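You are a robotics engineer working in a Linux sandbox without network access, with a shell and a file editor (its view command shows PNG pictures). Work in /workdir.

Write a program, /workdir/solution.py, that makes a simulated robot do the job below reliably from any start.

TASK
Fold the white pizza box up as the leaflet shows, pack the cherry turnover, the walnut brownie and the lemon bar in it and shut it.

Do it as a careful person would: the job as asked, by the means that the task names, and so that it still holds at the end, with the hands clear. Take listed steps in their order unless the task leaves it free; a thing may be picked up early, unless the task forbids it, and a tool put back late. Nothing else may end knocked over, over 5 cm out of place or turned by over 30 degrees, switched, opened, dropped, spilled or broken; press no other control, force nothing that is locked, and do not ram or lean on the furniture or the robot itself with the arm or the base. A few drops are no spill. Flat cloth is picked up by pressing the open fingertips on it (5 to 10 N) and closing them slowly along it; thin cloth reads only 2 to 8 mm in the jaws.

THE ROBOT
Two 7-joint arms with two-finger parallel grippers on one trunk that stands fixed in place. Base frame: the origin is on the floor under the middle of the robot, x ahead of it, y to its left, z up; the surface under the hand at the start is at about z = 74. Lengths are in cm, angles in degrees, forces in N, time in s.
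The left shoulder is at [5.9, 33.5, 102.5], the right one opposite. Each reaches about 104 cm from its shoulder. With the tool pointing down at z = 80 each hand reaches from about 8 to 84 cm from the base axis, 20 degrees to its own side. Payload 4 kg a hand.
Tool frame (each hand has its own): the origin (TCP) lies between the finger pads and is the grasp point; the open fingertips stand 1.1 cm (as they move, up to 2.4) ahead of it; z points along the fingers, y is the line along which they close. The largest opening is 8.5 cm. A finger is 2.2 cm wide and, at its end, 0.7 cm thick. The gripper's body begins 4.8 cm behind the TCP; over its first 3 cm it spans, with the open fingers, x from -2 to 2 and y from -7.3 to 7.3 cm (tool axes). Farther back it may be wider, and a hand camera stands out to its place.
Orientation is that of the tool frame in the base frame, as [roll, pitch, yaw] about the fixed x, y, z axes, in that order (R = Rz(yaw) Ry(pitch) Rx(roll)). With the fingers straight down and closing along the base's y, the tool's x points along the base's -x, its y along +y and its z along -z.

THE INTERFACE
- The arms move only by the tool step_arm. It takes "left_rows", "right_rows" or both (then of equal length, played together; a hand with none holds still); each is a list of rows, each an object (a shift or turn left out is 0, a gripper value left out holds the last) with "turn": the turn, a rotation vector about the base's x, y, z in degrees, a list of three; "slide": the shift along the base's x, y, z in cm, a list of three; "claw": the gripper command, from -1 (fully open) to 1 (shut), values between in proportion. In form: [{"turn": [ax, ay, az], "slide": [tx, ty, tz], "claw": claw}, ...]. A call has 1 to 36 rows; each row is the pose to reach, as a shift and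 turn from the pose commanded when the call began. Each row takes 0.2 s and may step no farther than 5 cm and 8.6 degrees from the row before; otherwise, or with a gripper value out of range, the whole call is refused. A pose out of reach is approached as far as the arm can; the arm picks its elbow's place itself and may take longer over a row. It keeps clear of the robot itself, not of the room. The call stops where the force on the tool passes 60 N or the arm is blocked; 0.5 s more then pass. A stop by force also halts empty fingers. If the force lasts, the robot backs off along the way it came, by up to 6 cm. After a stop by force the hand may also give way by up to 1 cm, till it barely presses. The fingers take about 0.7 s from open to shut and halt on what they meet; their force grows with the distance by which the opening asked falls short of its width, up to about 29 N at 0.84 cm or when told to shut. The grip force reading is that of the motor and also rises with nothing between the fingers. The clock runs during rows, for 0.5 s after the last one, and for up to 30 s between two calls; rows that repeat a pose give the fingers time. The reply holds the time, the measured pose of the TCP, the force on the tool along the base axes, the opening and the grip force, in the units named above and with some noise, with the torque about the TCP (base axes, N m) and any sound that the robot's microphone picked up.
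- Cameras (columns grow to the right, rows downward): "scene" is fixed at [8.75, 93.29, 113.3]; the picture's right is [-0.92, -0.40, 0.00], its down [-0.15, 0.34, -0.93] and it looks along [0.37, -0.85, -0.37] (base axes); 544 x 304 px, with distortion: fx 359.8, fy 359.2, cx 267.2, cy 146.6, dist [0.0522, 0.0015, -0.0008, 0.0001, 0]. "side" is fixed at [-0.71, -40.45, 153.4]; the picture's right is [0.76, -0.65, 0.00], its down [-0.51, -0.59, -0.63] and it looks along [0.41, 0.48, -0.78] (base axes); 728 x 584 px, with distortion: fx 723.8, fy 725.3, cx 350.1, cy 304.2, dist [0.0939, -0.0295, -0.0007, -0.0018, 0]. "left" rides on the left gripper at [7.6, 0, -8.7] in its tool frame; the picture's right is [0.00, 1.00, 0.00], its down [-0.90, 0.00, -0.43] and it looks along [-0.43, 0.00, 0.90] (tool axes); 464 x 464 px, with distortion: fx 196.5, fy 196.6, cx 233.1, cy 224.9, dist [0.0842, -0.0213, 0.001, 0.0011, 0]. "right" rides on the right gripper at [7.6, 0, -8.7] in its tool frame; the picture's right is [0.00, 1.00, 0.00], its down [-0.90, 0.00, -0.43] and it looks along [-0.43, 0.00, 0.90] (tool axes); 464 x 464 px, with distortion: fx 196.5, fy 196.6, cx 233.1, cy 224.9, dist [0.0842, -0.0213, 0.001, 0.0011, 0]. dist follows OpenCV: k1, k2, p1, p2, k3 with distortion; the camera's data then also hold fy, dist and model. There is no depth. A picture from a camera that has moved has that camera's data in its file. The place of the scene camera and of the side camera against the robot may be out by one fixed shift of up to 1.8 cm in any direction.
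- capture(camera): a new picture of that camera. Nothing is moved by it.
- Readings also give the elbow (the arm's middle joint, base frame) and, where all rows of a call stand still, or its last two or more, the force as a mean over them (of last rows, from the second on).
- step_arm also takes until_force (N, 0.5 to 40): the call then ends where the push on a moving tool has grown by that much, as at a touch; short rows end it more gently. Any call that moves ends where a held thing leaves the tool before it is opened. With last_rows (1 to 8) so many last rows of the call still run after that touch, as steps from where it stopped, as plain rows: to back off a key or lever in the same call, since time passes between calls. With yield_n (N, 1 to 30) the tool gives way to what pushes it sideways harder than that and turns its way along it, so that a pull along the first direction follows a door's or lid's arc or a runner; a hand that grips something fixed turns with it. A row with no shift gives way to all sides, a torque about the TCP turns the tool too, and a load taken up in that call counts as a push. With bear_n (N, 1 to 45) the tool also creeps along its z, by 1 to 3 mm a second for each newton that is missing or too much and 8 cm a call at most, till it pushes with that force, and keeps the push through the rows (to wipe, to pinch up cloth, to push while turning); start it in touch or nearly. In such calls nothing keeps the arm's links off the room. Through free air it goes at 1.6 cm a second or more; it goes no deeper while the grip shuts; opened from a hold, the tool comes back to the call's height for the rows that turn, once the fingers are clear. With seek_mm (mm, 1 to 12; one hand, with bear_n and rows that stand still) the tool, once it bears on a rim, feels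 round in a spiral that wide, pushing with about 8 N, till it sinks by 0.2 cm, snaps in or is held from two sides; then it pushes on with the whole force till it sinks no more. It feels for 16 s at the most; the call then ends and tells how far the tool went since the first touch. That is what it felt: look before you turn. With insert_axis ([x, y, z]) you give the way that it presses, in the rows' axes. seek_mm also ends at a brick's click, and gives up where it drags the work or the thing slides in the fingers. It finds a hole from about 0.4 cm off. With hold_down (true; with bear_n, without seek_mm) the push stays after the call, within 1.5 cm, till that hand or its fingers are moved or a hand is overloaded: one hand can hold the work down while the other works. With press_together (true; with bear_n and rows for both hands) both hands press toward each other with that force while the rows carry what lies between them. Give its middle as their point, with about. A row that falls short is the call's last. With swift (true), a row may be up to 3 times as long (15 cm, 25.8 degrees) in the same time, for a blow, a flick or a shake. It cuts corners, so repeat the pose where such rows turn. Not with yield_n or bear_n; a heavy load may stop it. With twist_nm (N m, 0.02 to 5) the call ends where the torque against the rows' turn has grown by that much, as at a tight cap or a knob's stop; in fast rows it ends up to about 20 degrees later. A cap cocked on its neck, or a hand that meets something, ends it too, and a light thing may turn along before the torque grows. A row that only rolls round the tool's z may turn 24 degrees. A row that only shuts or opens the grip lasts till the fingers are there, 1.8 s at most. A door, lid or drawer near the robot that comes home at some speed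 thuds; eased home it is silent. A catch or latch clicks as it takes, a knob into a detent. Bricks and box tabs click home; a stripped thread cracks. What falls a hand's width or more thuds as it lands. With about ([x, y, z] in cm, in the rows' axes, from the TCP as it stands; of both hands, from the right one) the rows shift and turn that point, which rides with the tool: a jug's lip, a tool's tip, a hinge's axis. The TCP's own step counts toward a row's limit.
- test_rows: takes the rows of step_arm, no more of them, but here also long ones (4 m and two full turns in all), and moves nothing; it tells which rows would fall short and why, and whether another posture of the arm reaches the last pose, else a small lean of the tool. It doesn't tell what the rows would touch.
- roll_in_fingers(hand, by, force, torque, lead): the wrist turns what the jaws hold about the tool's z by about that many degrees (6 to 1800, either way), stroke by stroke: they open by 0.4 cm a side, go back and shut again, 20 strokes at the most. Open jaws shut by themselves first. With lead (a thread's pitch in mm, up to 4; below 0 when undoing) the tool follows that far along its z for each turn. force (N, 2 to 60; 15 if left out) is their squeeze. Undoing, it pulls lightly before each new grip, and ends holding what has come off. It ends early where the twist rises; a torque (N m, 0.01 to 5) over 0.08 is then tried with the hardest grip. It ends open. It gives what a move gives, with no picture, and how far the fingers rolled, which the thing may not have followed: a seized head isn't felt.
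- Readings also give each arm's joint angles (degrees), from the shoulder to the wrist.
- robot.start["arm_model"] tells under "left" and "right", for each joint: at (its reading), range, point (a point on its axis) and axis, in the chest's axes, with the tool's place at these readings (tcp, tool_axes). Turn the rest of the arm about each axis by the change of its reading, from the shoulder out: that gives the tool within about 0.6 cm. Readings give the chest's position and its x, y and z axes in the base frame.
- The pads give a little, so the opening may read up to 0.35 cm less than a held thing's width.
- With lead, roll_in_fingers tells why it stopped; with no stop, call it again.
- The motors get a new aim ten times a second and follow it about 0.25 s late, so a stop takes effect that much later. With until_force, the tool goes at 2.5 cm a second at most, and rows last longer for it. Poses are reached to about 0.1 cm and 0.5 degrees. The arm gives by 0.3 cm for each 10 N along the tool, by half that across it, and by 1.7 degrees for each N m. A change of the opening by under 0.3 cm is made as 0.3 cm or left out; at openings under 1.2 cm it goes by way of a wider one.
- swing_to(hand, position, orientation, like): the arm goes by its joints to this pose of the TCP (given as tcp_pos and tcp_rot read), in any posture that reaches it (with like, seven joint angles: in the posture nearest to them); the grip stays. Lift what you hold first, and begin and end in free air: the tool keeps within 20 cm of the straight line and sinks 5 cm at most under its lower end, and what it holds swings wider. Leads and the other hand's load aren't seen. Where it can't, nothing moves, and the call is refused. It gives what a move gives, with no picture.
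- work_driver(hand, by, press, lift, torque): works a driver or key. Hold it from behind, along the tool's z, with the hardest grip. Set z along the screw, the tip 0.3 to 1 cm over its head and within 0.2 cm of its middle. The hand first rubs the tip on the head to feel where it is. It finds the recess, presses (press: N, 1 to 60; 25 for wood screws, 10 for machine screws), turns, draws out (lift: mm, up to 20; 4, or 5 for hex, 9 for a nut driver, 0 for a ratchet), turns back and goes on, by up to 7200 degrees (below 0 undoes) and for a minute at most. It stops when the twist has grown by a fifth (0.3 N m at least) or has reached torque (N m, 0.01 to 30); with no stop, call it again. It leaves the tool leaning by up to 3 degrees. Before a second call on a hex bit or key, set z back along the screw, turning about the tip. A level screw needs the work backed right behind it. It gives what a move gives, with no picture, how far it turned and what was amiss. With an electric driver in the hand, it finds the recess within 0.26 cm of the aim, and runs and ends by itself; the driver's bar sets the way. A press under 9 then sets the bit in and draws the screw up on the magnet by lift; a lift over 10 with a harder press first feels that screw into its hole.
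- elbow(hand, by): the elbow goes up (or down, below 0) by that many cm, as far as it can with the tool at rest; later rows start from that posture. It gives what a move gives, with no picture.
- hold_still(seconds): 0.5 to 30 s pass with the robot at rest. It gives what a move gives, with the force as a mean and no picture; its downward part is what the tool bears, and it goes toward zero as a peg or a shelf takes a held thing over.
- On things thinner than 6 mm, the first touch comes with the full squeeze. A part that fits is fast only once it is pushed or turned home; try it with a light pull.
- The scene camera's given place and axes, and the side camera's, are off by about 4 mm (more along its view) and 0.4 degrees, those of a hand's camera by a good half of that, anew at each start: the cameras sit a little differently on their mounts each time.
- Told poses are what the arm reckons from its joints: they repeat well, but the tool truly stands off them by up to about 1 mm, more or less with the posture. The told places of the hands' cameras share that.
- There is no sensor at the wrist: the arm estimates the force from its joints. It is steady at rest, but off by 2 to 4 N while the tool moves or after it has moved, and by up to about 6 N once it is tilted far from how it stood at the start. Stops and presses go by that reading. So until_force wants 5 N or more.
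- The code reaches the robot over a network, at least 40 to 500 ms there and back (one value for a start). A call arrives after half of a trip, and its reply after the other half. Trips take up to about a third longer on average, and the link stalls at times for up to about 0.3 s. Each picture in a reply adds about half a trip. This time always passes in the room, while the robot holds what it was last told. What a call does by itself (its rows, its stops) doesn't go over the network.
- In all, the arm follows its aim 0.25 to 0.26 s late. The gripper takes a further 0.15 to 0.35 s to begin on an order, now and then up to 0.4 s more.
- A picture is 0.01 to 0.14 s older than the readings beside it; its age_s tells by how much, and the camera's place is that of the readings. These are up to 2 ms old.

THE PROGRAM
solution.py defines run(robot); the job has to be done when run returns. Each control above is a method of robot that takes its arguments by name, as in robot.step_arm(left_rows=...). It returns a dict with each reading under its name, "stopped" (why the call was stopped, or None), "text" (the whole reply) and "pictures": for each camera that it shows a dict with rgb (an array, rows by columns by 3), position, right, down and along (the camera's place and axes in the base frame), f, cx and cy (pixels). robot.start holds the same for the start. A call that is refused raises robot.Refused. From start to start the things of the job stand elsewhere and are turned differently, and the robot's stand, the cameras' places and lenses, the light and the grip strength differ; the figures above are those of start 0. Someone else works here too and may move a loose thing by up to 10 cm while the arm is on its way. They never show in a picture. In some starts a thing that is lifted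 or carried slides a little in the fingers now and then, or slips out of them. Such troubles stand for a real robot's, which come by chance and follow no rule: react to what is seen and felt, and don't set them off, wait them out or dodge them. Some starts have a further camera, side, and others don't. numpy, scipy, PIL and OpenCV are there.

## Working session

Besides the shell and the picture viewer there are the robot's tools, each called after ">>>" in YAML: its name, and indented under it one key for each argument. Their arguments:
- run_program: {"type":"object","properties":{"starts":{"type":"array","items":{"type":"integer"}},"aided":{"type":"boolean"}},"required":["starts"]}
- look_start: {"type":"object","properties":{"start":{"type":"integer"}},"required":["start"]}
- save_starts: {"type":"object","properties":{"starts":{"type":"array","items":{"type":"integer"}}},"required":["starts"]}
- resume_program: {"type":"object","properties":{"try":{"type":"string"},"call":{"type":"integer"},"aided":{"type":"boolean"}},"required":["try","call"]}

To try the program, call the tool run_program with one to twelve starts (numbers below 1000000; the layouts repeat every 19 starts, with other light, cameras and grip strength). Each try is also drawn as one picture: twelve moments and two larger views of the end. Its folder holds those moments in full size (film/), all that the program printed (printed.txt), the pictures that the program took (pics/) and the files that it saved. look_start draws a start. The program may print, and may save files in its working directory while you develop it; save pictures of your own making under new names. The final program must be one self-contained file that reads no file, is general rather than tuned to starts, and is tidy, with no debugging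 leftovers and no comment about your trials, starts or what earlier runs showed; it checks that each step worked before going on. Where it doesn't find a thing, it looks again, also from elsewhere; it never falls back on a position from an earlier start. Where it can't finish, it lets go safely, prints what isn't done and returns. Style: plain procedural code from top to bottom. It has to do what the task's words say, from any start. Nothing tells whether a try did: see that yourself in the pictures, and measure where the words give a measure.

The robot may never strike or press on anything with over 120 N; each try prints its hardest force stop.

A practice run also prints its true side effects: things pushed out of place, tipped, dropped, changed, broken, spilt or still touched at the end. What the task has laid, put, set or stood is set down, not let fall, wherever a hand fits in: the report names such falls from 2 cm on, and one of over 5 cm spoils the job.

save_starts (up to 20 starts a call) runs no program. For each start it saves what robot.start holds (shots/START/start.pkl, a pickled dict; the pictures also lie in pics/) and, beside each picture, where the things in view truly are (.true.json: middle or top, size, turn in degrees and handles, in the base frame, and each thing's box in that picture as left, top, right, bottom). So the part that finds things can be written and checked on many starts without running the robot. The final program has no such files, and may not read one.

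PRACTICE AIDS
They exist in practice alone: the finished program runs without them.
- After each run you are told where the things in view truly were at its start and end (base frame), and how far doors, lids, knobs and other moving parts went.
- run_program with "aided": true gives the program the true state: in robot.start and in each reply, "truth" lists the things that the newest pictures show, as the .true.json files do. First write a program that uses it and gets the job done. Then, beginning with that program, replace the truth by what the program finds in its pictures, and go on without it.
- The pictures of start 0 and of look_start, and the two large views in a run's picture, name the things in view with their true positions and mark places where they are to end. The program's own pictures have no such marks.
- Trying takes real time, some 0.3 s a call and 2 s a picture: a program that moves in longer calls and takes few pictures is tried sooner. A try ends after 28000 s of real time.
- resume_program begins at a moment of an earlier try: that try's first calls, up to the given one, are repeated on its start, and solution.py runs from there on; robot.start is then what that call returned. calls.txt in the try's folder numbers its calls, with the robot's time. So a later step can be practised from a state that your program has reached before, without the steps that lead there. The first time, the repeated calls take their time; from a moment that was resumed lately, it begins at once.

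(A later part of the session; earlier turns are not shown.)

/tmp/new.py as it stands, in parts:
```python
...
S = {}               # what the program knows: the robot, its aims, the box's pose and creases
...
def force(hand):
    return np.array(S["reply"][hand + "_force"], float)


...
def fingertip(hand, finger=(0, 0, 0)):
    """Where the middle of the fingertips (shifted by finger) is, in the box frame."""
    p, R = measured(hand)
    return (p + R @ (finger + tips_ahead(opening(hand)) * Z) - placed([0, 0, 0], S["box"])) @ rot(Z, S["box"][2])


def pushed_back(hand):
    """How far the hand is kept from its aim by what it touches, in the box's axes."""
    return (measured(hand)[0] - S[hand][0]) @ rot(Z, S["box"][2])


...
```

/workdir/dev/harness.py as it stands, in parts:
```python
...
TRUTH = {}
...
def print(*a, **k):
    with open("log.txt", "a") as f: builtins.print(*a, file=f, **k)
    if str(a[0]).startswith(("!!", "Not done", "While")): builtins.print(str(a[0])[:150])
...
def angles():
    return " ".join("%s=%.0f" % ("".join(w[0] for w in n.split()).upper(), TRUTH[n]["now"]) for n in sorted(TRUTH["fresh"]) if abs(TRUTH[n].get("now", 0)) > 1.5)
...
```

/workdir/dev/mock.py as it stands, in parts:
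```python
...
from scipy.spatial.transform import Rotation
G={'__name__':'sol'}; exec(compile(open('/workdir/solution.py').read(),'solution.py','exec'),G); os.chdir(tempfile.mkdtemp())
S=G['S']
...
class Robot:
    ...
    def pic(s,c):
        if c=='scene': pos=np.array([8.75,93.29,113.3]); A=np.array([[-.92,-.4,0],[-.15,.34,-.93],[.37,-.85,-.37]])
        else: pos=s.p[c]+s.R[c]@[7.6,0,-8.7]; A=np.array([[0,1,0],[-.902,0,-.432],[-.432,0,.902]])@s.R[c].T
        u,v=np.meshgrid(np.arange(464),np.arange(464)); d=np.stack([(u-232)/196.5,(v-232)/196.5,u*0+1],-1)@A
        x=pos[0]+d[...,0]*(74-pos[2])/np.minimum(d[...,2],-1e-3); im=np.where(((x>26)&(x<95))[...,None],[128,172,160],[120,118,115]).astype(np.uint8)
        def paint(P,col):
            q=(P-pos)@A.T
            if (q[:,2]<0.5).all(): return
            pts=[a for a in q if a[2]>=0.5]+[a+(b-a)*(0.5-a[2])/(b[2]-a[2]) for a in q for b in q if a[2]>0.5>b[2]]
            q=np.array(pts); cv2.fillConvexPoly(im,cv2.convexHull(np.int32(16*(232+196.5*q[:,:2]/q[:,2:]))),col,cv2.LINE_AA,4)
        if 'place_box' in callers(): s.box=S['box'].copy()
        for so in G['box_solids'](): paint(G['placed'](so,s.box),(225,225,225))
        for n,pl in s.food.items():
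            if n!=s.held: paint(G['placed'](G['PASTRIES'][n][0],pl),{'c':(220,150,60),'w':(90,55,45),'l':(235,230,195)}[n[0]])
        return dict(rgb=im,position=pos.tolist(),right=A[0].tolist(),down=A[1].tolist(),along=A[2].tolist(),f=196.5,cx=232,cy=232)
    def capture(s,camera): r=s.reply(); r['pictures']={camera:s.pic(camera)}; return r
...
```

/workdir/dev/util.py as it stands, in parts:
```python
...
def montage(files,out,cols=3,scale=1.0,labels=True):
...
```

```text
truly, at the start (base frame, cm): white pizza box middle [45.9, 19.8, 74.1], turned 3.0 degrees; cherry turnover middle [38.0, -10.9, 75.0], turned 78.0 degrees; white pizza box inside top [45.9, 20.0, 74.3], turned 3.0 degrees; walnut brownie middle [53.4, -29.7, 74.9], turned -81.0 degrees; lemon bar middle [59.6, -14.4, 75.0], turned 163.0 degrees; white pizza box back wall middle [45.2, 31.9, 74.1], turned to -0.0 degrees (shut 90.0, open 0.0); white pizza box right side middle [57.4, 20.5, 74.1], turned to 0.0 degrees (shut 90.0, open 0.0); white pizza box right back ear middle [56.8, 32.5, 74.1], turned to 0.0 degrees (shut 90.0, open 0.0); white pizza box left side middle [34.3, 19.2, 74.1], turned to 0.0 degrees (shut 90.0, open 0.0); white pizza box left back ear middle [33.7, 31.2, 74.1], turned to 0.0 degrees (shut 90.0, open 0.0); white pizza box front wall middle [46.6, 7.8, 74.1], turned to -0.0 degrees (shut 90.0, open 0.0); white pizza box right front ear middle [58.1, 8.2, 74.1], turned to -0.0 degrees (shut 90.0, open 0.0); white pizza box wall top middle [46.7, 5.0, 74.1], turned to -0.0 degrees (shut 90.0, open 0.0); white pizza box lid middle [44.6, 43.4, 74.1], turned to 0.0 degrees (shut 90.0, open 0.0); box leaflet middle [77.1, 21.3, 87.3], turned -79.0 degrees; white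 pizza box right lid wing middle [55.2, 44.3, 74.1], turned to 0.0 degrees (shut 90.0, open 0.0)
truly, at the end (base frame, cm): white pizza box middle [47.1, 7.9, 74.1], turned 0.0 degrees; cherry turnover middle [47.1, 4.0, 75.3], turned 0.0 degrees; white pizza box inside top [47.1, 8.1, 74.3], turned 0.0 degrees; walnut brownie middle [50.5, 11.3, 75.2], turned -90.0 degrees; lemon bar middle [43.6, 11.4, 75.3], turned 90.0 degrees; white pizza box wall top middle [47.1, -1.5, 79.0], turned to 90.1 degrees (shut 90.0, open 0.0); white pizza box lid middle [47.1, 8.4, 78.6], turned to 92.1 degrees (shut 90.0, open 0.0); white pizza box inner wall middle [47.1, -1.1, 76.6], turned to 89.0 degrees (shut 90.0, open 0.0); white pizza box front wall middle [47.1, -1.8, 76.6], turned to 89.4 degrees (shut 90.0, open 0.0); white pizza box lid flap middle [47.1, -0.7, 76.3], turned to 88.1 degrees (shut 90.0, open 0.0); white pizza box right front ear middle [53.3, -1.4, 76.6], turned to 89.6 degrees (shut 90.0, open 0.0); white pizza box left front ear middle [40.8, -1.4, 76.6], turned to 89.6 degrees (shut 90.0, open 0.0); white pizza box right lid wing middle [55.8, 8.1, 76.7], turned to 87.8 degrees (shut 90.0, open 0.0); white pizza box left lid wing middle [38.3, 8.1, 76.7], turned to 87.9 degrees (shut 90.0, open 0.0); white pizza box right side middle [56.2, 7.9, 76.6], turned to 89.6 degrees (shut 90.0, open 0.0); white pizza box left side middle [37.9, 7.9, 76.6], turned to 89.7 degrees (shut 90.0, open 0.0)
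truly, parts that move: white pizza box back wall turns from 90 (shut) to 0 (open) degrees: -0 at the start, -1 to 90.6 on the way, 90 at the end; white pizza box right side turns from 90 (shut) to 0 (open) degrees: 0 at the start, 0 to 148.4 on the way, 89.6 at the end; white pizza box right back ear turns from 90 (shut) to 0 (open) degrees: 0 at the start, -35.7 to 159.2 on the way, 94.1 at the end; white pizza box left side turns from 90 (shut) to 0 (open) degrees: 0 at the start, 0 to 147.3 on the way, 89.7 at the end; white pizza box left back ear turns from 90 (shut) to 0 (open) degrees: 0 at the start, -30.6 to 158.2 on the way, 93.6 at the end; white pizza box front wall turns from 90 (shut) to 0 (open) degrees: -0 at the start, -0 to 91.3 on the way, 89.4 at the end; white pizza box right front ear turns from 90 (shut) to 0 (open) degrees: -0 at the start, -35.8 to 140.1 on the way, 89.6 at the end; white pizza box wall top turns from 90 (shut) to 0 (open) degrees: -0 at the start, -0 to 94.1 on the way, 90.1 at the end
The box is folded, packed and shut.

start 256: the program ran to its end; ended at 1121 s after 426 calls; force stops 0; side effects: none; picture: runs/066_start256/film.png
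truly, at the start (base frame, cm): white pizza box middle [52.4, 17.1, 74.1], turned 15.0 degrees; cherry turnover middle [66.7, -23.5, 75.0], turned -1.0 degrees; white pizza box inside top [52.4, 17.3, 74.3], turned 15.0 degrees; walnut brownie middle [46.2, -25.2, 74.9], turned 27.0 degrees; lemon bar middle [66.5, -32.0, 75.0], turned -47.0 degrees; white pizza box back wall middle [49.3, 28.8, 74.1], turned to -0.0 degrees (shut 90.0, open 0.0); white pizza box left side middle [41.2, 14.1, 74.1], turned to 0.0 degrees (shut 90.0, open 0.0); white pizza box left back ear middle [38.1, 25.7, 74.1], turned to 0.0 degrees (shut 90.0, open 0.0); white pizza box right side middle [63.6, 20.1, 74.1], turned to 0.0 degrees (shut 90.0, open 0.0); white pizza box right back ear middle [60.4, 31.7, 74.1], turned to 0.0 degrees (shut 90.0, open 0.0); white pizza box front wall middle [55.6, 5.5, 74.1], turned to -0.0 degrees (shut 90.0, open 0.0); white pizza box lid middle [46.3, 40.0, 74.1], turned to -0.0 degrees (shut 90.0, open 0.0); white pizza box wall top middle [56.3, 2.8, 74.1], turned to -0.0 degrees (shut 90.0, open 0.0); white pizza box left front ear middle [44.4, 2.3, 74.1], turned to -0.0 degrees (shut 90.0, open 0.0); white pizza box left lid wing middle [36.0, 37.5, 74.1], turned to 0.0 degrees (shut 90.0, open 0.0); white pizza box right front ear middle [66.8, 8.3, 74.1], turned to -0.0 degrees (shut 90.0, open 0.0)
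truly, at the end (base frame, cm): white pizza box middle [48.4, 7.7, 74.1], turned 1.0 degrees; cherry turnover middle [48.6, 3.6, 75.3], turned 1.0 degrees; white pizza box inside top [48.4, 7.9, 74.3], turned 1.0 degrees; walnut brownie middle [51.8, 11.0, 75.2], turned 91.0 degrees; lemon bar middle [45.0, 11.2, 75.3], turned -89.0 degrees; white pizza box wall top middle [48.5, -1.6, 79.0], turned to 88.1 degrees (shut 90.0, open 0.0); white pizza box lid middle [48.4, 8.2, 78.6], turned to 92.1 degrees (shut 90.0, open 0.0); white pizza box inner wall middle [48.5, -1.2, 76.6], turned to 91.0 degrees (shut 90.0, open 0.0); white pizza box front wall middle [48.5, -1.9, 76.6], turned to 89.4 degrees (shut 90.0, open 0.0); white pizza box lid flap middle [48.5, -0.9, 76.3], turned to 88.1 degrees (shut 90.0, open 0.0); white pizza box right front ear middle [54.8, -1.5, 76.6], turned to 89.6 degrees (shut 90.0, open 0.0); white pizza box left front ear middle [42.3, -1.7, 76.6], turned to 89.6 degrees (shut 90.0, open 0.0); white pizza box left lid wing middle [39.6, 7.9, 76.7], turned to 87.8 degrees (shut 90.0, open 0.0); white pizza box right lid wing middle [57.2, 8.1, 76.7], turned to 87.8 degrees (shut 90.0, open 0.0); white pizza box left side middle [39.3, 7.6, 76.6], turned to 89.6 degrees (shut 90.0, open 0.0); white pizza box right side middle [57.6, 7.8, 76.6], turned to 89.5 degrees (shut 90.0, open 0.0)
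truly, parts that move: white pizza box back wall turns from 90 (shut) to 0 (open) degrees: -0 at the start, -0.6 to 90.6 on the way, 90 at the end; white pizza box left side turns from 90 (shut) to 0 (open) degrees: 0 at the start, 0 to 150.2 on the way, 89.6 at the end; white pizza box left back ear turns from 90 (shut) to 0 (open) degrees: 0 at the start, -43.2 to 161 on the way, 95.8 at the end; white pizza box right side turns from 90 (shut) to 0 (open) degrees: 0 at the start, 0 to 146.5 on the way, 89.5 at the end; white pizza box right back ear turns from 90 (shut) to 0 (open) degrees: 0 at the start, -27.9 to 157.8 on the way, 92.9 at the end; white pizza box front wall turns from 90 (shut) to 0 (open) degrees: -0 at the start, -0 to 91.2 on the way, 89.4 at the end; white pizza box lid turns from 90 (shut) to 0 (open) degrees: -0 at the start, -0.7 to 92.1 on the way, 92.1 at the end; white pizza box wall top turns from 90 (shut) to 0 (open) degrees: -0 at the start, -0 to 92.6 on the way, 88.1 at the end
The box is folded, packed and shut.

start 257: the program ran to its end; ended at 1179 s after 462 calls; force stops 0; side effects: none; picture: runs/066_start257/film.png
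truly, at the start (base frame, cm): white pizza box middle [48.9, 23.5, 74.1], turned 20.0 degrees; cherry turnover middle [55.4, -8.6, 75.0], turned 44.0 degrees; white pizza box inside top [48.8, 23.7, 74.3], turned 20.0 degrees; walnut brownie middle [39.4, -4.1, 74.9], turned 51.0 degrees; lemon bar middle [67.2, -7.5, 75.0], turned 76.0 degrees; white pizza box back wall middle [44.8, 34.9, 74.1], turned to -0.0 degrees (shut 90.0, open 0.0); white pizza box left back ear middle [34.0, 31.0, 74.1], turned to 0.0 degrees (shut 90.0, open 0.0); white pizza box right back ear middle [55.7, 38.7, 74.1], turned to 0.0 degrees (shut 90.0, open 0.0); white pizza box left side middle [38.0, 19.6, 74.1], turned to 0.0 degrees (shut 90.0, open 0.0); white pizza box lid middle [40.9, 45.8, 74.1], turned to 0.0 degrees (shut 90.0, open 0.0); white pizza box right side middle [59.8, 27.4, 74.1], turned to 0.0 degrees (shut 90.0, open 0.0); white pizza box left lid wing middle [30.9, 42.5, 74.1], turned to 0.0 degrees (shut 90.0, open 0.0); white pizza box right lid wing middle [50.8, 49.6, 74.1], turned to 0.0 degrees (shut 90.0, open 0.0); white pizza box left front ear middle [42.1, 8.1, 74.1], turned to -0.0 degrees (shut 90.0, open 0.0); white pizza box inner wall middle [54.7, 7.0, 74.1], turned to 0.0 degrees (shut 90.0, open 0.0); white pizza box front wall middle [52.9, 12.2, 74.1], turned to -0.0 degrees (shut 90.0, open 0.0)
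truly, at the end (base frame, cm): white pizza box middle [45.9, 9.1, 74.1], turned 1.0 degrees; cherry turnover middle [46.0, 5.0, 75.3], turned 1.0 degrees; white pizza box inside top [45.9, 9.2, 74.3], turned 1.0 degrees; walnut brownie middle [49.1, 12.6, 75.2], turned 91.0 degrees; lemon bar middle [42.3, 12.4, 75.3], turned 91.0 degrees; white pizza box wall top middle [46.0, -0.3, 78.9], turned to 91.0 degrees (shut 90.0, open 0.0); white pizza box lid middle [45.9, 9.7, 79.0], turned to 91.9 degrees (shut 90.0, open 0.0); white pizza box lid flap middle [46.0, 0.5, 77.1], turned to 87.8 degrees (shut 90.0, open 0.0); white pizza box inner wall middle [46.0, 0.1, 76.6], turned to 88.2 degrees (shut 90.0, open 0.0); white pizza box front wall middle [46.0, -0.6, 76.6], turned to 89.4 degrees (shut 90.0, open 0.0); white pizza box left front ear middle [39.8, -0.4, 76.6], turned to 89.6 degrees (shut 90.0, open 0.0); white pizza box right front ear middle [52.3, -0.2, 76.6], turned to 89.6 degrees (shut 90.0, open 0.0); white pizza box left lid wing middle [37.2, 9.3, 77.1], turned to 88.7 degrees (shut 90.0, open 0.0); white pizza box right lid wing middle [54.7, 9.5, 77.1], turned to 87.8 degrees (shut 90.0, open 0.0); white pizza box left side middle [36.7, 8.9, 76.6], turned to 89.6 degrees (shut 90.0, open 0.0); white pizza box right side middle [55.1, 9.2, 76.6], turned to 89.6 degrees (shut 90.0, open 0.0)
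truly, parts that move: white pizza box back wall turns from 90 (shut) to 0 (open) degrees: -0 at the start, -1 to 90.7 on the way, 87.9 at the end; white pizza box left back ear turns from 90 (shut) to 0 (open) degrees: 0 at the start, -28 to 158.6 on the way, 94.1 at the end; white pizza box right back ear turns from 90 (shut) to 0 (open) degrees: 0 at the start, -49.9 to 160.9 on the way, 94.8 at the end; white pizza box left side turns from 90 (shut) to 0 (open) degrees: 0 at the start, 0 to 146.7 on the way, 89.6 at the end; white pizza box lid turns from 90 (shut) to 0 (open) degrees: 0 at the start, -0.7 to 92.5 on the way, 91.9 at the end; white pizza box right side turns from 90 (shut) to 0 (open) degrees: 0 at the start, 0 to 152 on the way, 89.6 at the end; white pizza box left lid wing turns from 90 (shut) to 0 (open) degrees: 0 at the start, 0 to 148.7 on the way, 88.7 at the end; white pizza box right lid wing turns from 90 (shut) to 0 (open) degrees: 0 at the start, 0 to 147 on the way, 87.8 at the end
The box is folded, packed and shut.
```

```bash
cd /workdir; OMP_NUM_THREADS=1 timeout 500 python3 dev/mock.py 2>&1 | tail -12; sed 's#/workdir/solution.py#/workdir/dev/bak/final_065.py#' dev/mock.py > /tmp/mock65.py; OMP_NUM_THREADS=1 python3 /tmp/mock65.py | tail; ls runs/066_start254/pics/*.png | sed 's/.*\///' | tr '\n' ' '
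```

```text
While packing the lemon bar: the lemon bar is not in its place in the box.
While packing the lemon bar: the lemon bar is not to be seen.
While packing the lemon bar: the lemon bar is not to be seen.
While packing the lemon bar: the lemon bar is not to be seen.
While packing the lemon bar: the lemon bar is not to be seen.
While packing the lemon bar: the lemon bar is not to be seen.
Not done: packing the lemon bar, shutting the lid.
mock ended: t=1056 calls=494 real=13
While packing the lemon bar: the lemon bar is not in its place in the box.
While packing the lemon bar: the lemon bar is not to be seen.
While packing the lemon bar: the lemon bar is not to be seen.
While packing the lemon bar: the lemon bar is not to be seen.
While packing the lemon bar: the lemon bar is not to be seen.
While packing the lemon bar: the lemon bar is not to be seen.
Not done: packing the lemon bar, shutting the lid.
mock ended: t=1056 calls=494 real=13
000_left.png 000_right.png 000_scene.png 000_side.png 009_left.png 014_left.png 018_left.png 023_right.png 027_right.png 031_right.png 037_left.png 049_right.png 053_right.png 070_right.png 077_right.png 085_right.png 090_right.png 100_left.png 104_left.png 121_left.png 129_right.png 139_left.png 154_left.png 159_left.png 169_right.png 184_right.png 187_right.png 191_right.png 204_right.png 243_right.png 247_left.png 259_right.png 267_right.png 272_right.png 282_left.png 285_left.png 298_left.png 304_right.png 314_left.png 317_left.png 327_left.png 330_left.png 341_left.png 344_left.png 354_left.png 358_left.png 371_left.png 382_right.png 392_left.png 395_left.png 405_left.png 408_left.png 419_left.png 422_left.png 432_left.png 435_left.png 448_left.png 459_right.png 468_left.png 471_left.png 482_left.png 485_left.png 495_left.png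 498_left.png 509_left.png 512_left.png 525_left.png 536_right.png 545_left.png 548_left.png 559_left.png 562_left.png 572_left.png 575_left.png 585_left.png 588_left.png 601_left.png 612_right.png 622_left.png 625_left.png 635_left.png 638_left.png 648_left.png 651_left.png 662_left.png 665_left.png 677_left.png 684_right.png 694_left.png 697_left.png 709_left.png 715_right.png 719_right.png 726_right.png 729_right.png 732_right.png 735_right.png 747_right.png 751_right.png 754_right.png 758_right.png 761_right.png 773_right.png 777_right.png 780_right.png 783_right.png 786_right.png 798_right.png 803_right.png 806_right.png 812_left.png 824_left.png 837_right.png 855_right.png 
```

View /workdir/runs/066_start254/film.png

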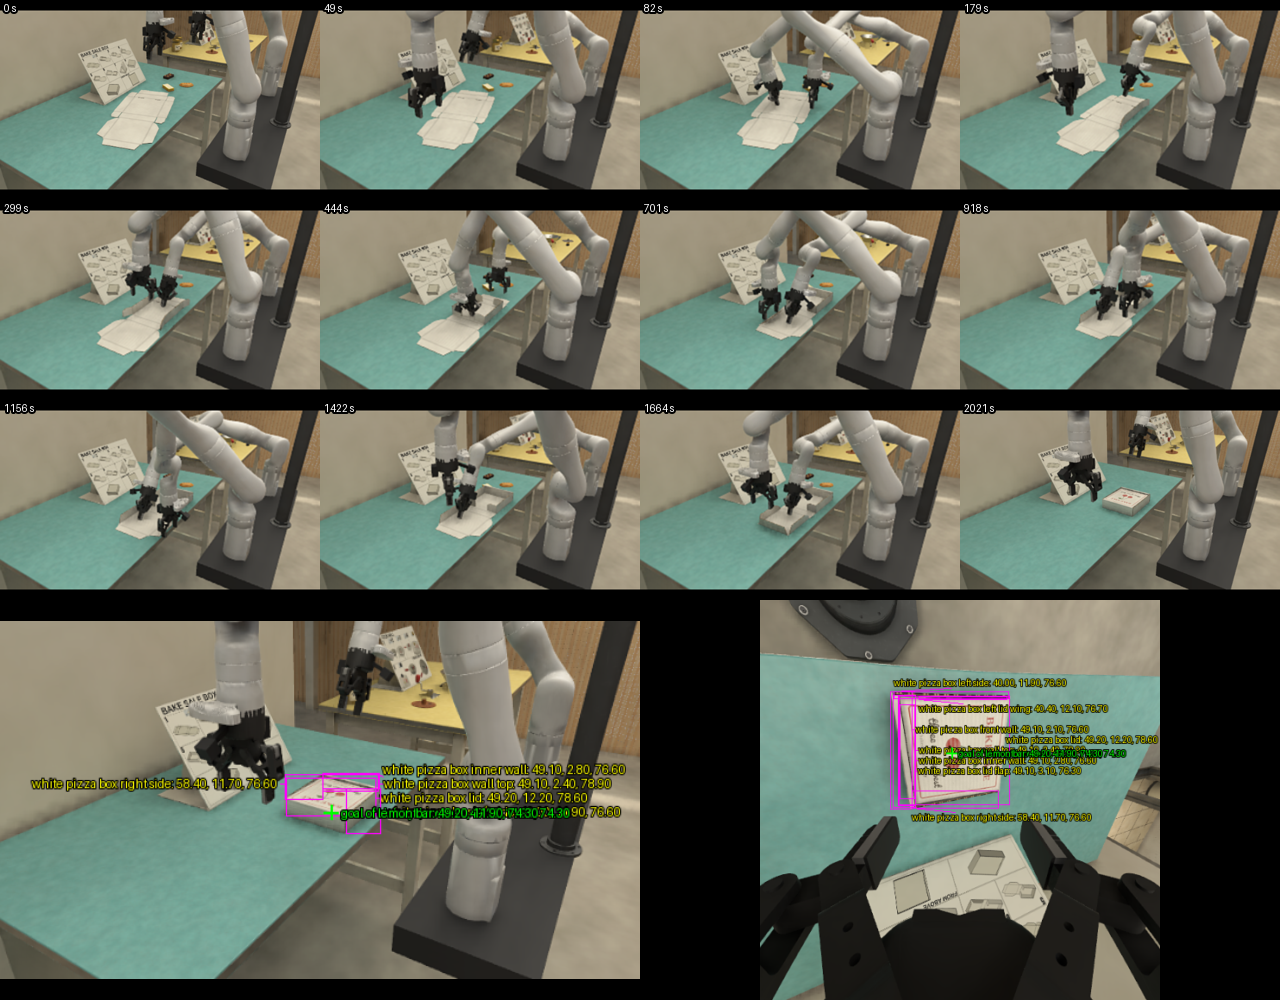

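```bash
cd /workdir && sed -i "s/'l':(235,230,195)/'l':(235,228,168)/" dev/mock.py && OMP_NUM_THREADS=1 timeout 500 python3 dev/mock.py 2>&1 | tail -2; python3 - <<'EOF'
import sys; sys.path.insert(0,'dev')
from util import *
d='runs/066_start254/pics/'
montage([d+x+'.png' for x in ('304_right','314_left','317_left','330_left','371_left','395_left','677_left','697_left','709_left')],'/tmp/m.png',3)
EOF
cat dev/harness.py; cat dev/mk.py; cat dev/p4_move.py
```

```text
The box is folded, packed and shut.
mock ended: t=1039 calls=418 real=9


# ======== dev harness ========
import pickle, base64, zlib, traceback, sys
np.set_printoptions(precision=2, suppress=True, linewidth=200)
TRUTH = {}
import builtins
def print(*a, **k):
    with open("log.txt", "a") as f: builtins.print(*a, file=f, **k)
    if str(a[0]).startswith(("!!", "Not done", "While")): builtins.print(str(a[0])[:150])
class Proxy:
    def __init__(self, robot): self.r = robot; self.start = robot.start; self.Refused = robot.Refused
    def __getattr__(self, name):
        f = getattr(self.r, name)
        def call(**kw):
            r = f(**kw)
            if name == "capture":
                TRUTH["fresh"] = set()
                for t in r.get("truth") or []:
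                    n = t["name"].replace("white pizza box ", ""); TRUTH[n] = t; TRUTH["fresh"].add(n)
            for line in r.get("text", "").split("\n"):
                if "heard" in line or "out of reach" in line: print("   >> t=%d" % r["time_s"], line[:170])
            if r.get("stopped"): print("   >> t=%d STOP" % r["time_s"], r["stopped"][:110], "L", r["left_force"], "R", r["right_force"])
            return r
        return call
_take = take
def take(camera):
    v = _take(camera); TRUTH["n"] = TRUTH.get("n", 0) + 1
    pickle.dump(dict(position=v["position"], camera=camera, truth={n: TRUTH[n] for n in TRUTH["fresh"]}, **{n: S.get(n) for n in ("box", "creases", "mount", "edge")}), open("view%03d.pkl" % TRUTH["n"], "wb"))
    return v
def angles():
    return " ".join("%s=%.0f" % ("".join(w[0] for w in n.split()).upper(), TRUTH[n]["now"]) for n in sorted(TRUTH["fresh"]) if abs(TRUTH[n].get("now", 0)) > 1.5)
def box_error(place):
    if "white pizza box" not in TRUTH["fresh"]: return "?"
    b = TRUTH["white pizza box"]; yaw = b["yaw"]
    if "lid" in TRUTH["fresh"] and abs(TRUTH["lid"]["now"]) < 2 and abs(TRUTH.get("back wall", {"now": 0})["now"]) < 2:
        d = np.subtract(TRUTH["lid"]["centre"], b["centre"]); yaw = np.degrees(np.arctan2(-d[0], d[1]))
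    return str(place - np.r_[b["centre"][:2], yaw]) + (" tilt %s" % b["tilt"] if b["tilt"] else "")
_fit = fit
def fit(*a):
    r = _fit(*a); TRUTH.setdefault("fits", []).append("%d/%.2f" % (r[1], r[2])); return r
_look = look
def look(hand):
    TRUTH["fits"] = []
    try: r = _look(hand)
    except Failed: print("   look failed", TRUTH["fits"]); raise
    print("   look %s t=%d" % (hand[0], S["reply"]["time_s"]), S["box"], "err", box_error(S["box"]), "moved %.1f" % r[1], ",".join(TRUTH["fits"]), angles()); return r
_calibrate = calibrate
def calibrate(views):
    _calibrate(views); print("   calibrated err", box_error(S["box"]), "edge", S["edge"], S["mount"])
_press = press
def press(hand, load):
    _press(hand, load); print("   press", hand[0], force(hand), pushed_back(hand), fingertip(hand))
_lift_edge = lift_edge
def lift_edge(hand, crease, out, *a):
    r = _lift_edge(hand, crease, out, *a); print("   lift", np.array(r), "held %.2f" % (pushed_back(hand) @ out)); return r
_best_place = best_place
def best_place(*a):
    r = _best_place(*a); print("   place", r, "edge", S["edge"]); return r
_pastry_in = pastry_in
def pastry_in(view, name, near=None):
    TRUTH["fits"] = []; r = _pastry_in(view, name, near); t = TRUTH.get(name) if name in TRUTH["fresh"] else None
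    print("   see", name, r, "true", t and (t["centre"], t["yaw"], t["tilt"]), TRUTH["fits"]); return r
_food_in_box = food_in_box
def food_in_box():
    r = _food_in_box(); print("   inside", r, [(n[:1], TRUTH[n]["centre"], TRUTH[n]["yaw"], TRUTH[n]["tilt"]) for n in PASTRIES if n in TRUTH["fresh"] and n not in S["packed"]]); return r
_carrying = carrying
def carrying():
    r = _carrying()
    if S["load"]: print("   grip reads %.2f %.1f N" % (opening("right"), S["reply"]["right_finger_force"]), r)
    return r
_check_room = check_room
def check_room(*a):
    before = S["clear"].copy()
    try: _check_room(*a)
    finally:
        if (before != S["clear"]).any(): print("   room: things", np.sum(before != S["clear"]), [(n[:1], TRUTH[n]["centre"]) for n in PASTRIES if n in TRUTH["fresh"]])
_likeliest = likeliest
def likeliest(view):
    before = dict(S["creases"]); _likeliest(view)
    if S["creases"] != before: print("   creases ->", {n: a for n, a in S["creases"].items() if a != before[n]}, angles())
def peek(cam="side"):
    if cam not in S["robot"].start.get("pictures", {cam: 0}) and RESUME is None: cam = "scene"
    S["robot"].capture(camera=cam); b = TRUTH.get("white pizza box")
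    print("   peek t=%d" % S["reply"]["time_s"], b and b["centre"], b and b["yaw"], angles(), [(n[:1], TRUTH[n]["centre"], TRUTH[n]["tilt"]) for n in PASTRIES if n in TRUTH["fresh"] and b and np.hypot(*np.subtract(TRUTH[n]["centre"], b["centre"])[:2]) < 12])
def run(robot):
    S.update(robot=Proxy(robot), reply=robot.start, mount={}, creases=dict.fromkeys(PANELS, 0), packed={}, holder=None, load=False, clicks=0, edge=0, clear=np.zeros((len(MAP_X), len(MAP_Y)), bool))
    if "left_tcp_pos" not in robot.start: wait(0.5)
    for hand in OTHER: S[hand] = measured(hand)
    first = 0
    if RESUME:
        state = pickle.loads(zlib.decompress(base64.b64decode(RESUME))); first = state.pop("k"); S.update(state)
    for k, (title, step) in list(enumerate(STEPS))[first:LAST + 1]:
        wait(0.5); expect({})
        print("== %d %s t=%.1f" % (k, title, S["reply"]["time_s"]))
        pickle.dump({"k": k, "time": S["reply"]["time_s"], **{n: v for n, v in S.items() if n not in ("robot", "reply")}}, open("ck%02d.pkl" % k, "wb"))
        for _ in range(TRIES):
            try:
                step(); break
            except Failed as trouble:
                print("!! While %s: %s. t=%d" % (title, trouble, S["reply"]["time_s"]), [f.name for f in traceback.extract_tb(sys.exc_info()[2])][1:]); peek()
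                if TRIES > 1: succeeds(robot, "letting go", let_go)
        else:
            print("Not done"); return
    EXTRA()
    wait(20); peek()
def EXTRA(): pass
#!/usr/bin/env python3
"""mk.py final | mk.py dev [last] [tries] | mk.py resume RUN K [last] [tries]   (+ dev/extra.py if it exists)"""
import sys,glob,pickle,base64,zlib,os
src="".join(open(f).read() for f in sorted(glob.glob('/workdir/dev/p[0-9]_*.py')))
a=sys.argv[1:]
if a[0]!='final':
    res=None
    if a[0]=='resume':
        n,_,st_=a[1].partition(':'); d=glob.glob('/workdir/runs/%03d_start%s'%(int(n),st_ or '*'))[0]; f=glob.glob(d+'/**/ck%02d.pkl'%int(a[2]),recursive=True)[0]
        st=pickle.load(open(f,'rb')); t=st.pop('time'); res=base64.b64encode(zlib.compress(pickle.dumps(st))).decode()
        calls=[l.split() for l in open(d+'/calls.txt') if l[0].isdigit()]
        c=min((l for l in calls if l[3]=='hold_still'),key=lambda l:abs(float(l[1])-t)); print('resume',os.path.basename(d),'call',c[0],c[1],t); a=a[2:]
    src+=open('/workdir/dev/harness.py').read()+"RESUME=%r\nLAST=%s\nTRIES=%s\n"%(res,a[1] if len(a)>1 else 99,a[2] if len(a)>2 else 1)
    if os.path.exists('/workdir/dev/extra.py'): src+=open('/workdir/dev/extra.py').read()
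open('/workdir/solution.py','w').write(src); compile(src,'s','exec')
# ---------------------------------------------------------------- moving

SHOULDER = {"left": np.array([5.9, 33.5, 102.5]), "right": np.array([5.9, -33.5, 102.5])}
OTHER = {"left": "right", "right": "left"}
DOWN = np.diag([-1.0, 1.0, -1.0])
POSTURE = {"left": [-30, 25, -45, 90, 20, 85, 60], "right": [-25, 25, -45, 90, 20, 85, 60]}     # joints mid-range
HOME_YAWS = {"left": (40, 300), "right": (-290, 10)}
OPEN = 8.5
FACE = 1.1           # half a finger's width


def tool(yaw, tilt=0.0, toward=0.0):
    """Fingers down, turned by yaw, with the wrist leaning by tilt toward a heading."""
    return rot(rot(Z, toward) @ Y, tilt) @ rot(Z, yaw) @ DOWN


def tips_ahead(width):
    return np.sqrt(5.71 ** 2 - (width / 2 - 0.55) ** 2) - 3.27


def pose(point, R, width=0.0, finger=(0, 0, 0), frame=None):
    """The row that puts the middle of the fingertips (shifted by finger, in tool axes) at a point of the box."""
    frame = S["box"] if frame is None else frame
    return placed(point - R @ (finger + tips_ahead(width) * Z), frame), rot(Z, frame[2]) @ R, width


def measured(hand):
    reply = S["reply"]
    return (np.array(reply[hand + "_tcp_pos"], float),
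            Rotation.from_euler("xyz", reply[hand + "_tcp_rot"], degrees=True).as_matrix())


def force(hand):
    return np.array(S["reply"][hand + "_force"], float)


def opening(hand):
    return float(np.clip(S["reply"][hand + "_gripper_width"], 0, OPEN))


def carrying():
    """Whether the right hand's fingers bear on a pastry. The force is small, so it is read up to three times."""
    for _ in range(3 if S["load"] else 0):
        if S["reply"]["right_finger_force"] > 0.35:
            return True
        wait(0.5)
    return False


def fingertip(hand, finger=(0, 0, 0)):
    """Where the middle of the fingertips (shifted by finger) is, in the box frame."""
    p, R = measured(hand)
    return (p + R @ (finger + tips_ahead(opening(hand)) * Z) - placed([0, 0, 0], S["box"])) @ rot(Z, S["box"][2])


def pushed_back(hand):
    """How far the hand is kept from its aim by what it touches, in the box's axes."""
    return (measured(hand)[0] - S[hand][0]) @ rot(Z, S["box"][2])


def wait(seconds):
    S["reply"] = S["robot"].hold_still(seconds=seconds)


def rows_along(start, way, step, turn):
    rows = []
    p0, R0 = start
    for p1, R1, width in way:
        by = turn_between(R0, R1)
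        count = max(1, int(np.ceil(max(np.linalg.norm(p1 - p0) / step, np.linalg.norm(by) / turn))))
        rows += [(p0 + (p1 - p0) * k / count, turned(by * k / count, R0), width) for k in range(1, count + 1)]
        p0, R0 = p1, R1
    return rows


def play(hand, rows, **options):
    """One call of step_arm. A stop leaves both arms where they are, so a hand that holds down presses anew."""
    p0, R0 = S[hand]
    orders = [{"slide": (p - p0).tolist(), "turn": turn_between(R0, R).tolist()} for p, R, _ in rows]
    for order, (_, _, width) in zip(orders, rows):
        if width is not None:
            order["claw"] = float(np.clip(1 - width / 4.26, -1, 1))
    reply = S["reply"] = S["robot"].step_arm(**{hand + "_rows": orders}, **options)
    S["clicks"] += reply["text"].count("click")
    trouble = reply["stopped"] or ("out of reach" if "out of reach" in reply["text"] else None)
    S[hand] = measured(hand) if trouble else rows[-1][:2]
    if reply["stopped"]:
        other, aim = OTHER[hand], S[OTHER[hand]]
        S[other] = measured(other)
        if np.linalg.norm(S[other][0] - aim[0]) > 0.5 and S["holder"] == other:
            play(other, rows_along(S[other], [aim + (None,)], 0.6, 8))
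    return trouble


def go(hand, way, step=3.0, turn=8.0, **options):
    """Move through the poses (position, axes, opening); fails where the hand is stopped or falls short."""
    rows = rows_along(S[hand], way, step, turn)
    while rows:
        trouble = play(hand, rows[:36], **options)
        if trouble and S["load"] and not carrying():
            raise Failed("the pastry has slipped out of the fingers")
        if trouble and "left the tool" in trouble:
            done = int(trouble.split("row ")[1].split()[0])
            rest = rows[min(done, len(rows) - 1):]
            rows = rows_along(S[hand], rest[:1], step, turn) + rest[1:]
        elif trouble and not (trouble == "out of reach" and np.linalg.norm(S[hand][0] - rows[:36][-1][0]) < 0.3):
            raise Failed("the %s hand could not go on (%s)" % (hand, trouble.split(";")[0]))
        else:
            rows = rows_along(S[hand], rows[36:37], step, turn) + rows[37:]


def lower(hand, target):
    """A short way near things: it ends at a touch."""
    go(hand, [target], step=0.5, until_force=12)


def set_opening(hand, width):
    go(hand, [S[hand] + (width,)] * 4)


def wrist_distance(hand, wrist):
    return np.linalg.norm(wrist - SHOULDER[hand], axis=-1)


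def in_reach(hand, point, R, frame=None, farthest=69.0):
    """The tool's axes, leant as far as it takes to bring the wrist within the arm's range."""
    frame = S["box"] if frame is None else frame
    for _ in range(45):
        arm = placed(point - 33.4 * R[:, 2], frame) - SHOULDER[hand]
        if 26.5 < np.linalg.norm(arm) < farthest:
            break
        R = rot(np.cross(Z, arm @ rot(Z, frame[2])), 1.0 if np.linalg.norm(arm) < 40 else -1.0) @ R
    return R


def yaw_and_lean(hand, R):
    """The tool's yaw, within the range of this hand's wrist, and its lean from upright."""
    yaw = np.degrees(np.arctan2(-R[1, 0] - R[0, 1], R[1, 1] - R[0, 0]))
    yaw = (yaw + 45) % 360 - 45 if hand == "left" else (yaw - 45) % -360 + 45
    return np.r_[yaw, turn_between(tool(yaw), R)]


def home(hand):
    """A place on the hand's own side where it can turn freely."""
    y = np.clip(S["box"][1] + 45, 50, 64) if hand == "left" else min(S["box"][1] - 34, -18)
    return np.array([41, y, TABLE + 24])


def take_posture(hand):
    """Swing the arm, high over the table, into the posture from which the wrist turns freely either way."""
    side = np.sign(SHOULDER[hand][1])
    for x, y, z in ((40, 38, 110), (44, 30, 112), (36, 44, 106)):
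        try:
            S["reply"] = S["robot"].swing_to(hand=hand, position=[x, side * y, z], orientation=[180, 0, -90 * side],
                                             like=POSTURE[hand])
        except S["robot"].Refused:
            continue
        S[hand] = measured(hand)
        return
    raise Failed("the %s arm cannot swing round" % hand)


def travel(hand, target, height=12.0, alone=False):
    """Up, across and down to the target. Wide turns are made at home, unless the other hand is far off."""
    (p0, R0), (p1, R1, width) = S[hand], target
    start, end = yaw_and_lean(hand, R0), yaw_and_lean(hand, R1)
    stops = [(p0, start)]
    if abs(end[0] - start[0]) > 60 and not alone:
        stops += [(home(hand), np.r_[np.clip(axes[0], *HOME_YAWS[hand]), 0, 0, 0]) for axes in (start, end)]
    stops = [(np.r_[p[:2], max(p[2], TABLE + height)], a) for p, a in stops + [(p1, end)]]
    way = [(stops[0][0], R0, None)]
    for (pa, a), (pb, b) in zip(stops, stops[1:]):
        count = int(max(np.linalg.norm(b - a) / 8, np.linalg.norm(pb - pa) / 4)) + 1
        for part in np.arange(1, count + 1) / count:
            axes = a + part * (b - a)
            way.append((pa + part * (pb - pa), turned(axes[1:], tool(axes[0])), width))
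    go(hand, way + [target], step=4.5, turn=8.5)


def park(hand, height=12.0):
    yaw = np.clip(yaw_and_lean(hand, S[hand][1])[0], *HOME_YAWS[hand])
    travel(hand, (home(hand) + max(0, height - 24) * Z, tool(yaw), None), height, alone=True)
```

View /tmp/m.png

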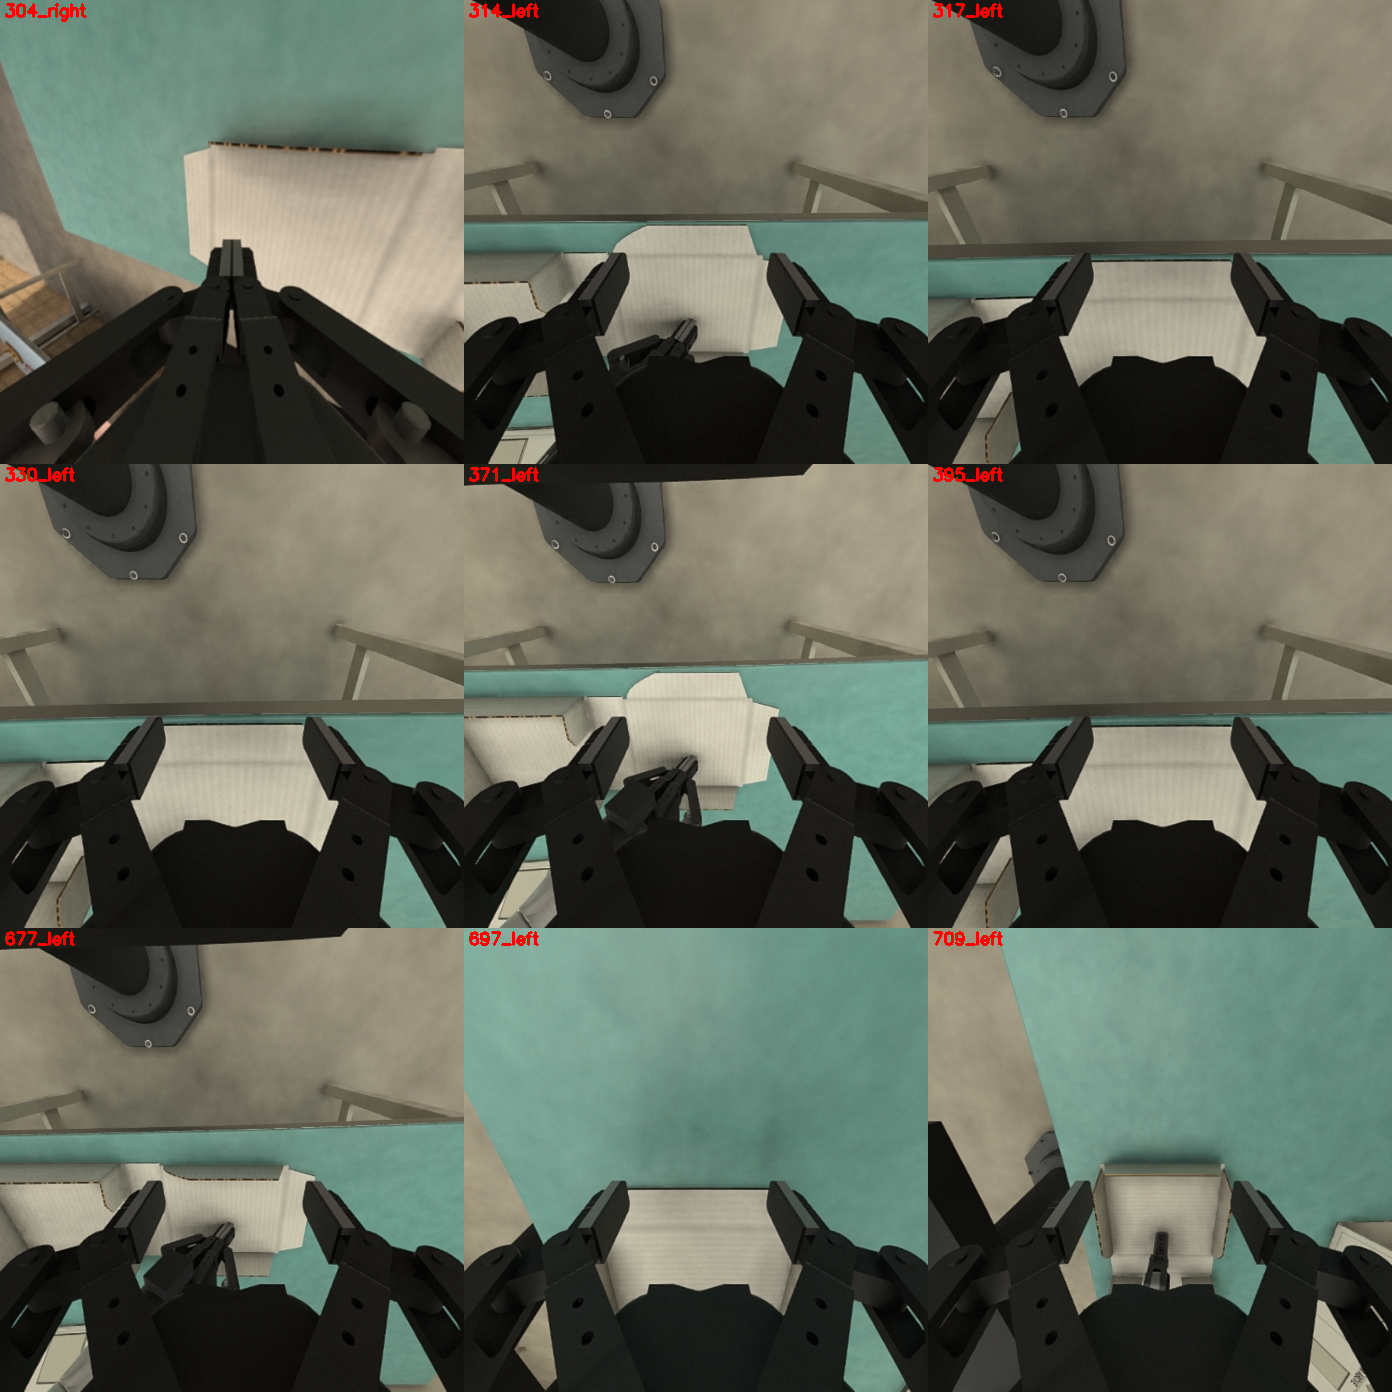

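```bash
cd /workdir && cat > dev/extra.py <<'EOF'
_go = go
def go(hand, way, **k):
    r = _go(hand, way, **k)
    f = sys._getframe(1)
    if f.f_code.co_name == "lift_edge" and "finger" in f.f_locals:
        L = f.f_locals; edge = L["crease"] + L["length"] * L["out"]
        def rel(first):
            d = fingertip(hand, L["finger"](first)) - edge; return "(%.2f %.2f)" % (d @ L["out"], d[2])
        S["robot"].capture(camera=hand); b = TRUTH.get("white pizza box"); l = TRUTH.get("lid")
        print("      1st", rel(True), "2nd", rel(False), "back %.2f up %.2f" % (pushed_back(hand) @ L["out"], pushed_back(hand)[2]), force(hand), angles(), l and l["centre"])
    return r
EOF
python3 dev/mk.py dev 8 1; grep -n "wing" dev/p2_model.py
```

```text
24:            ("wing", "lid", (8.7, 0), sign * X,
```

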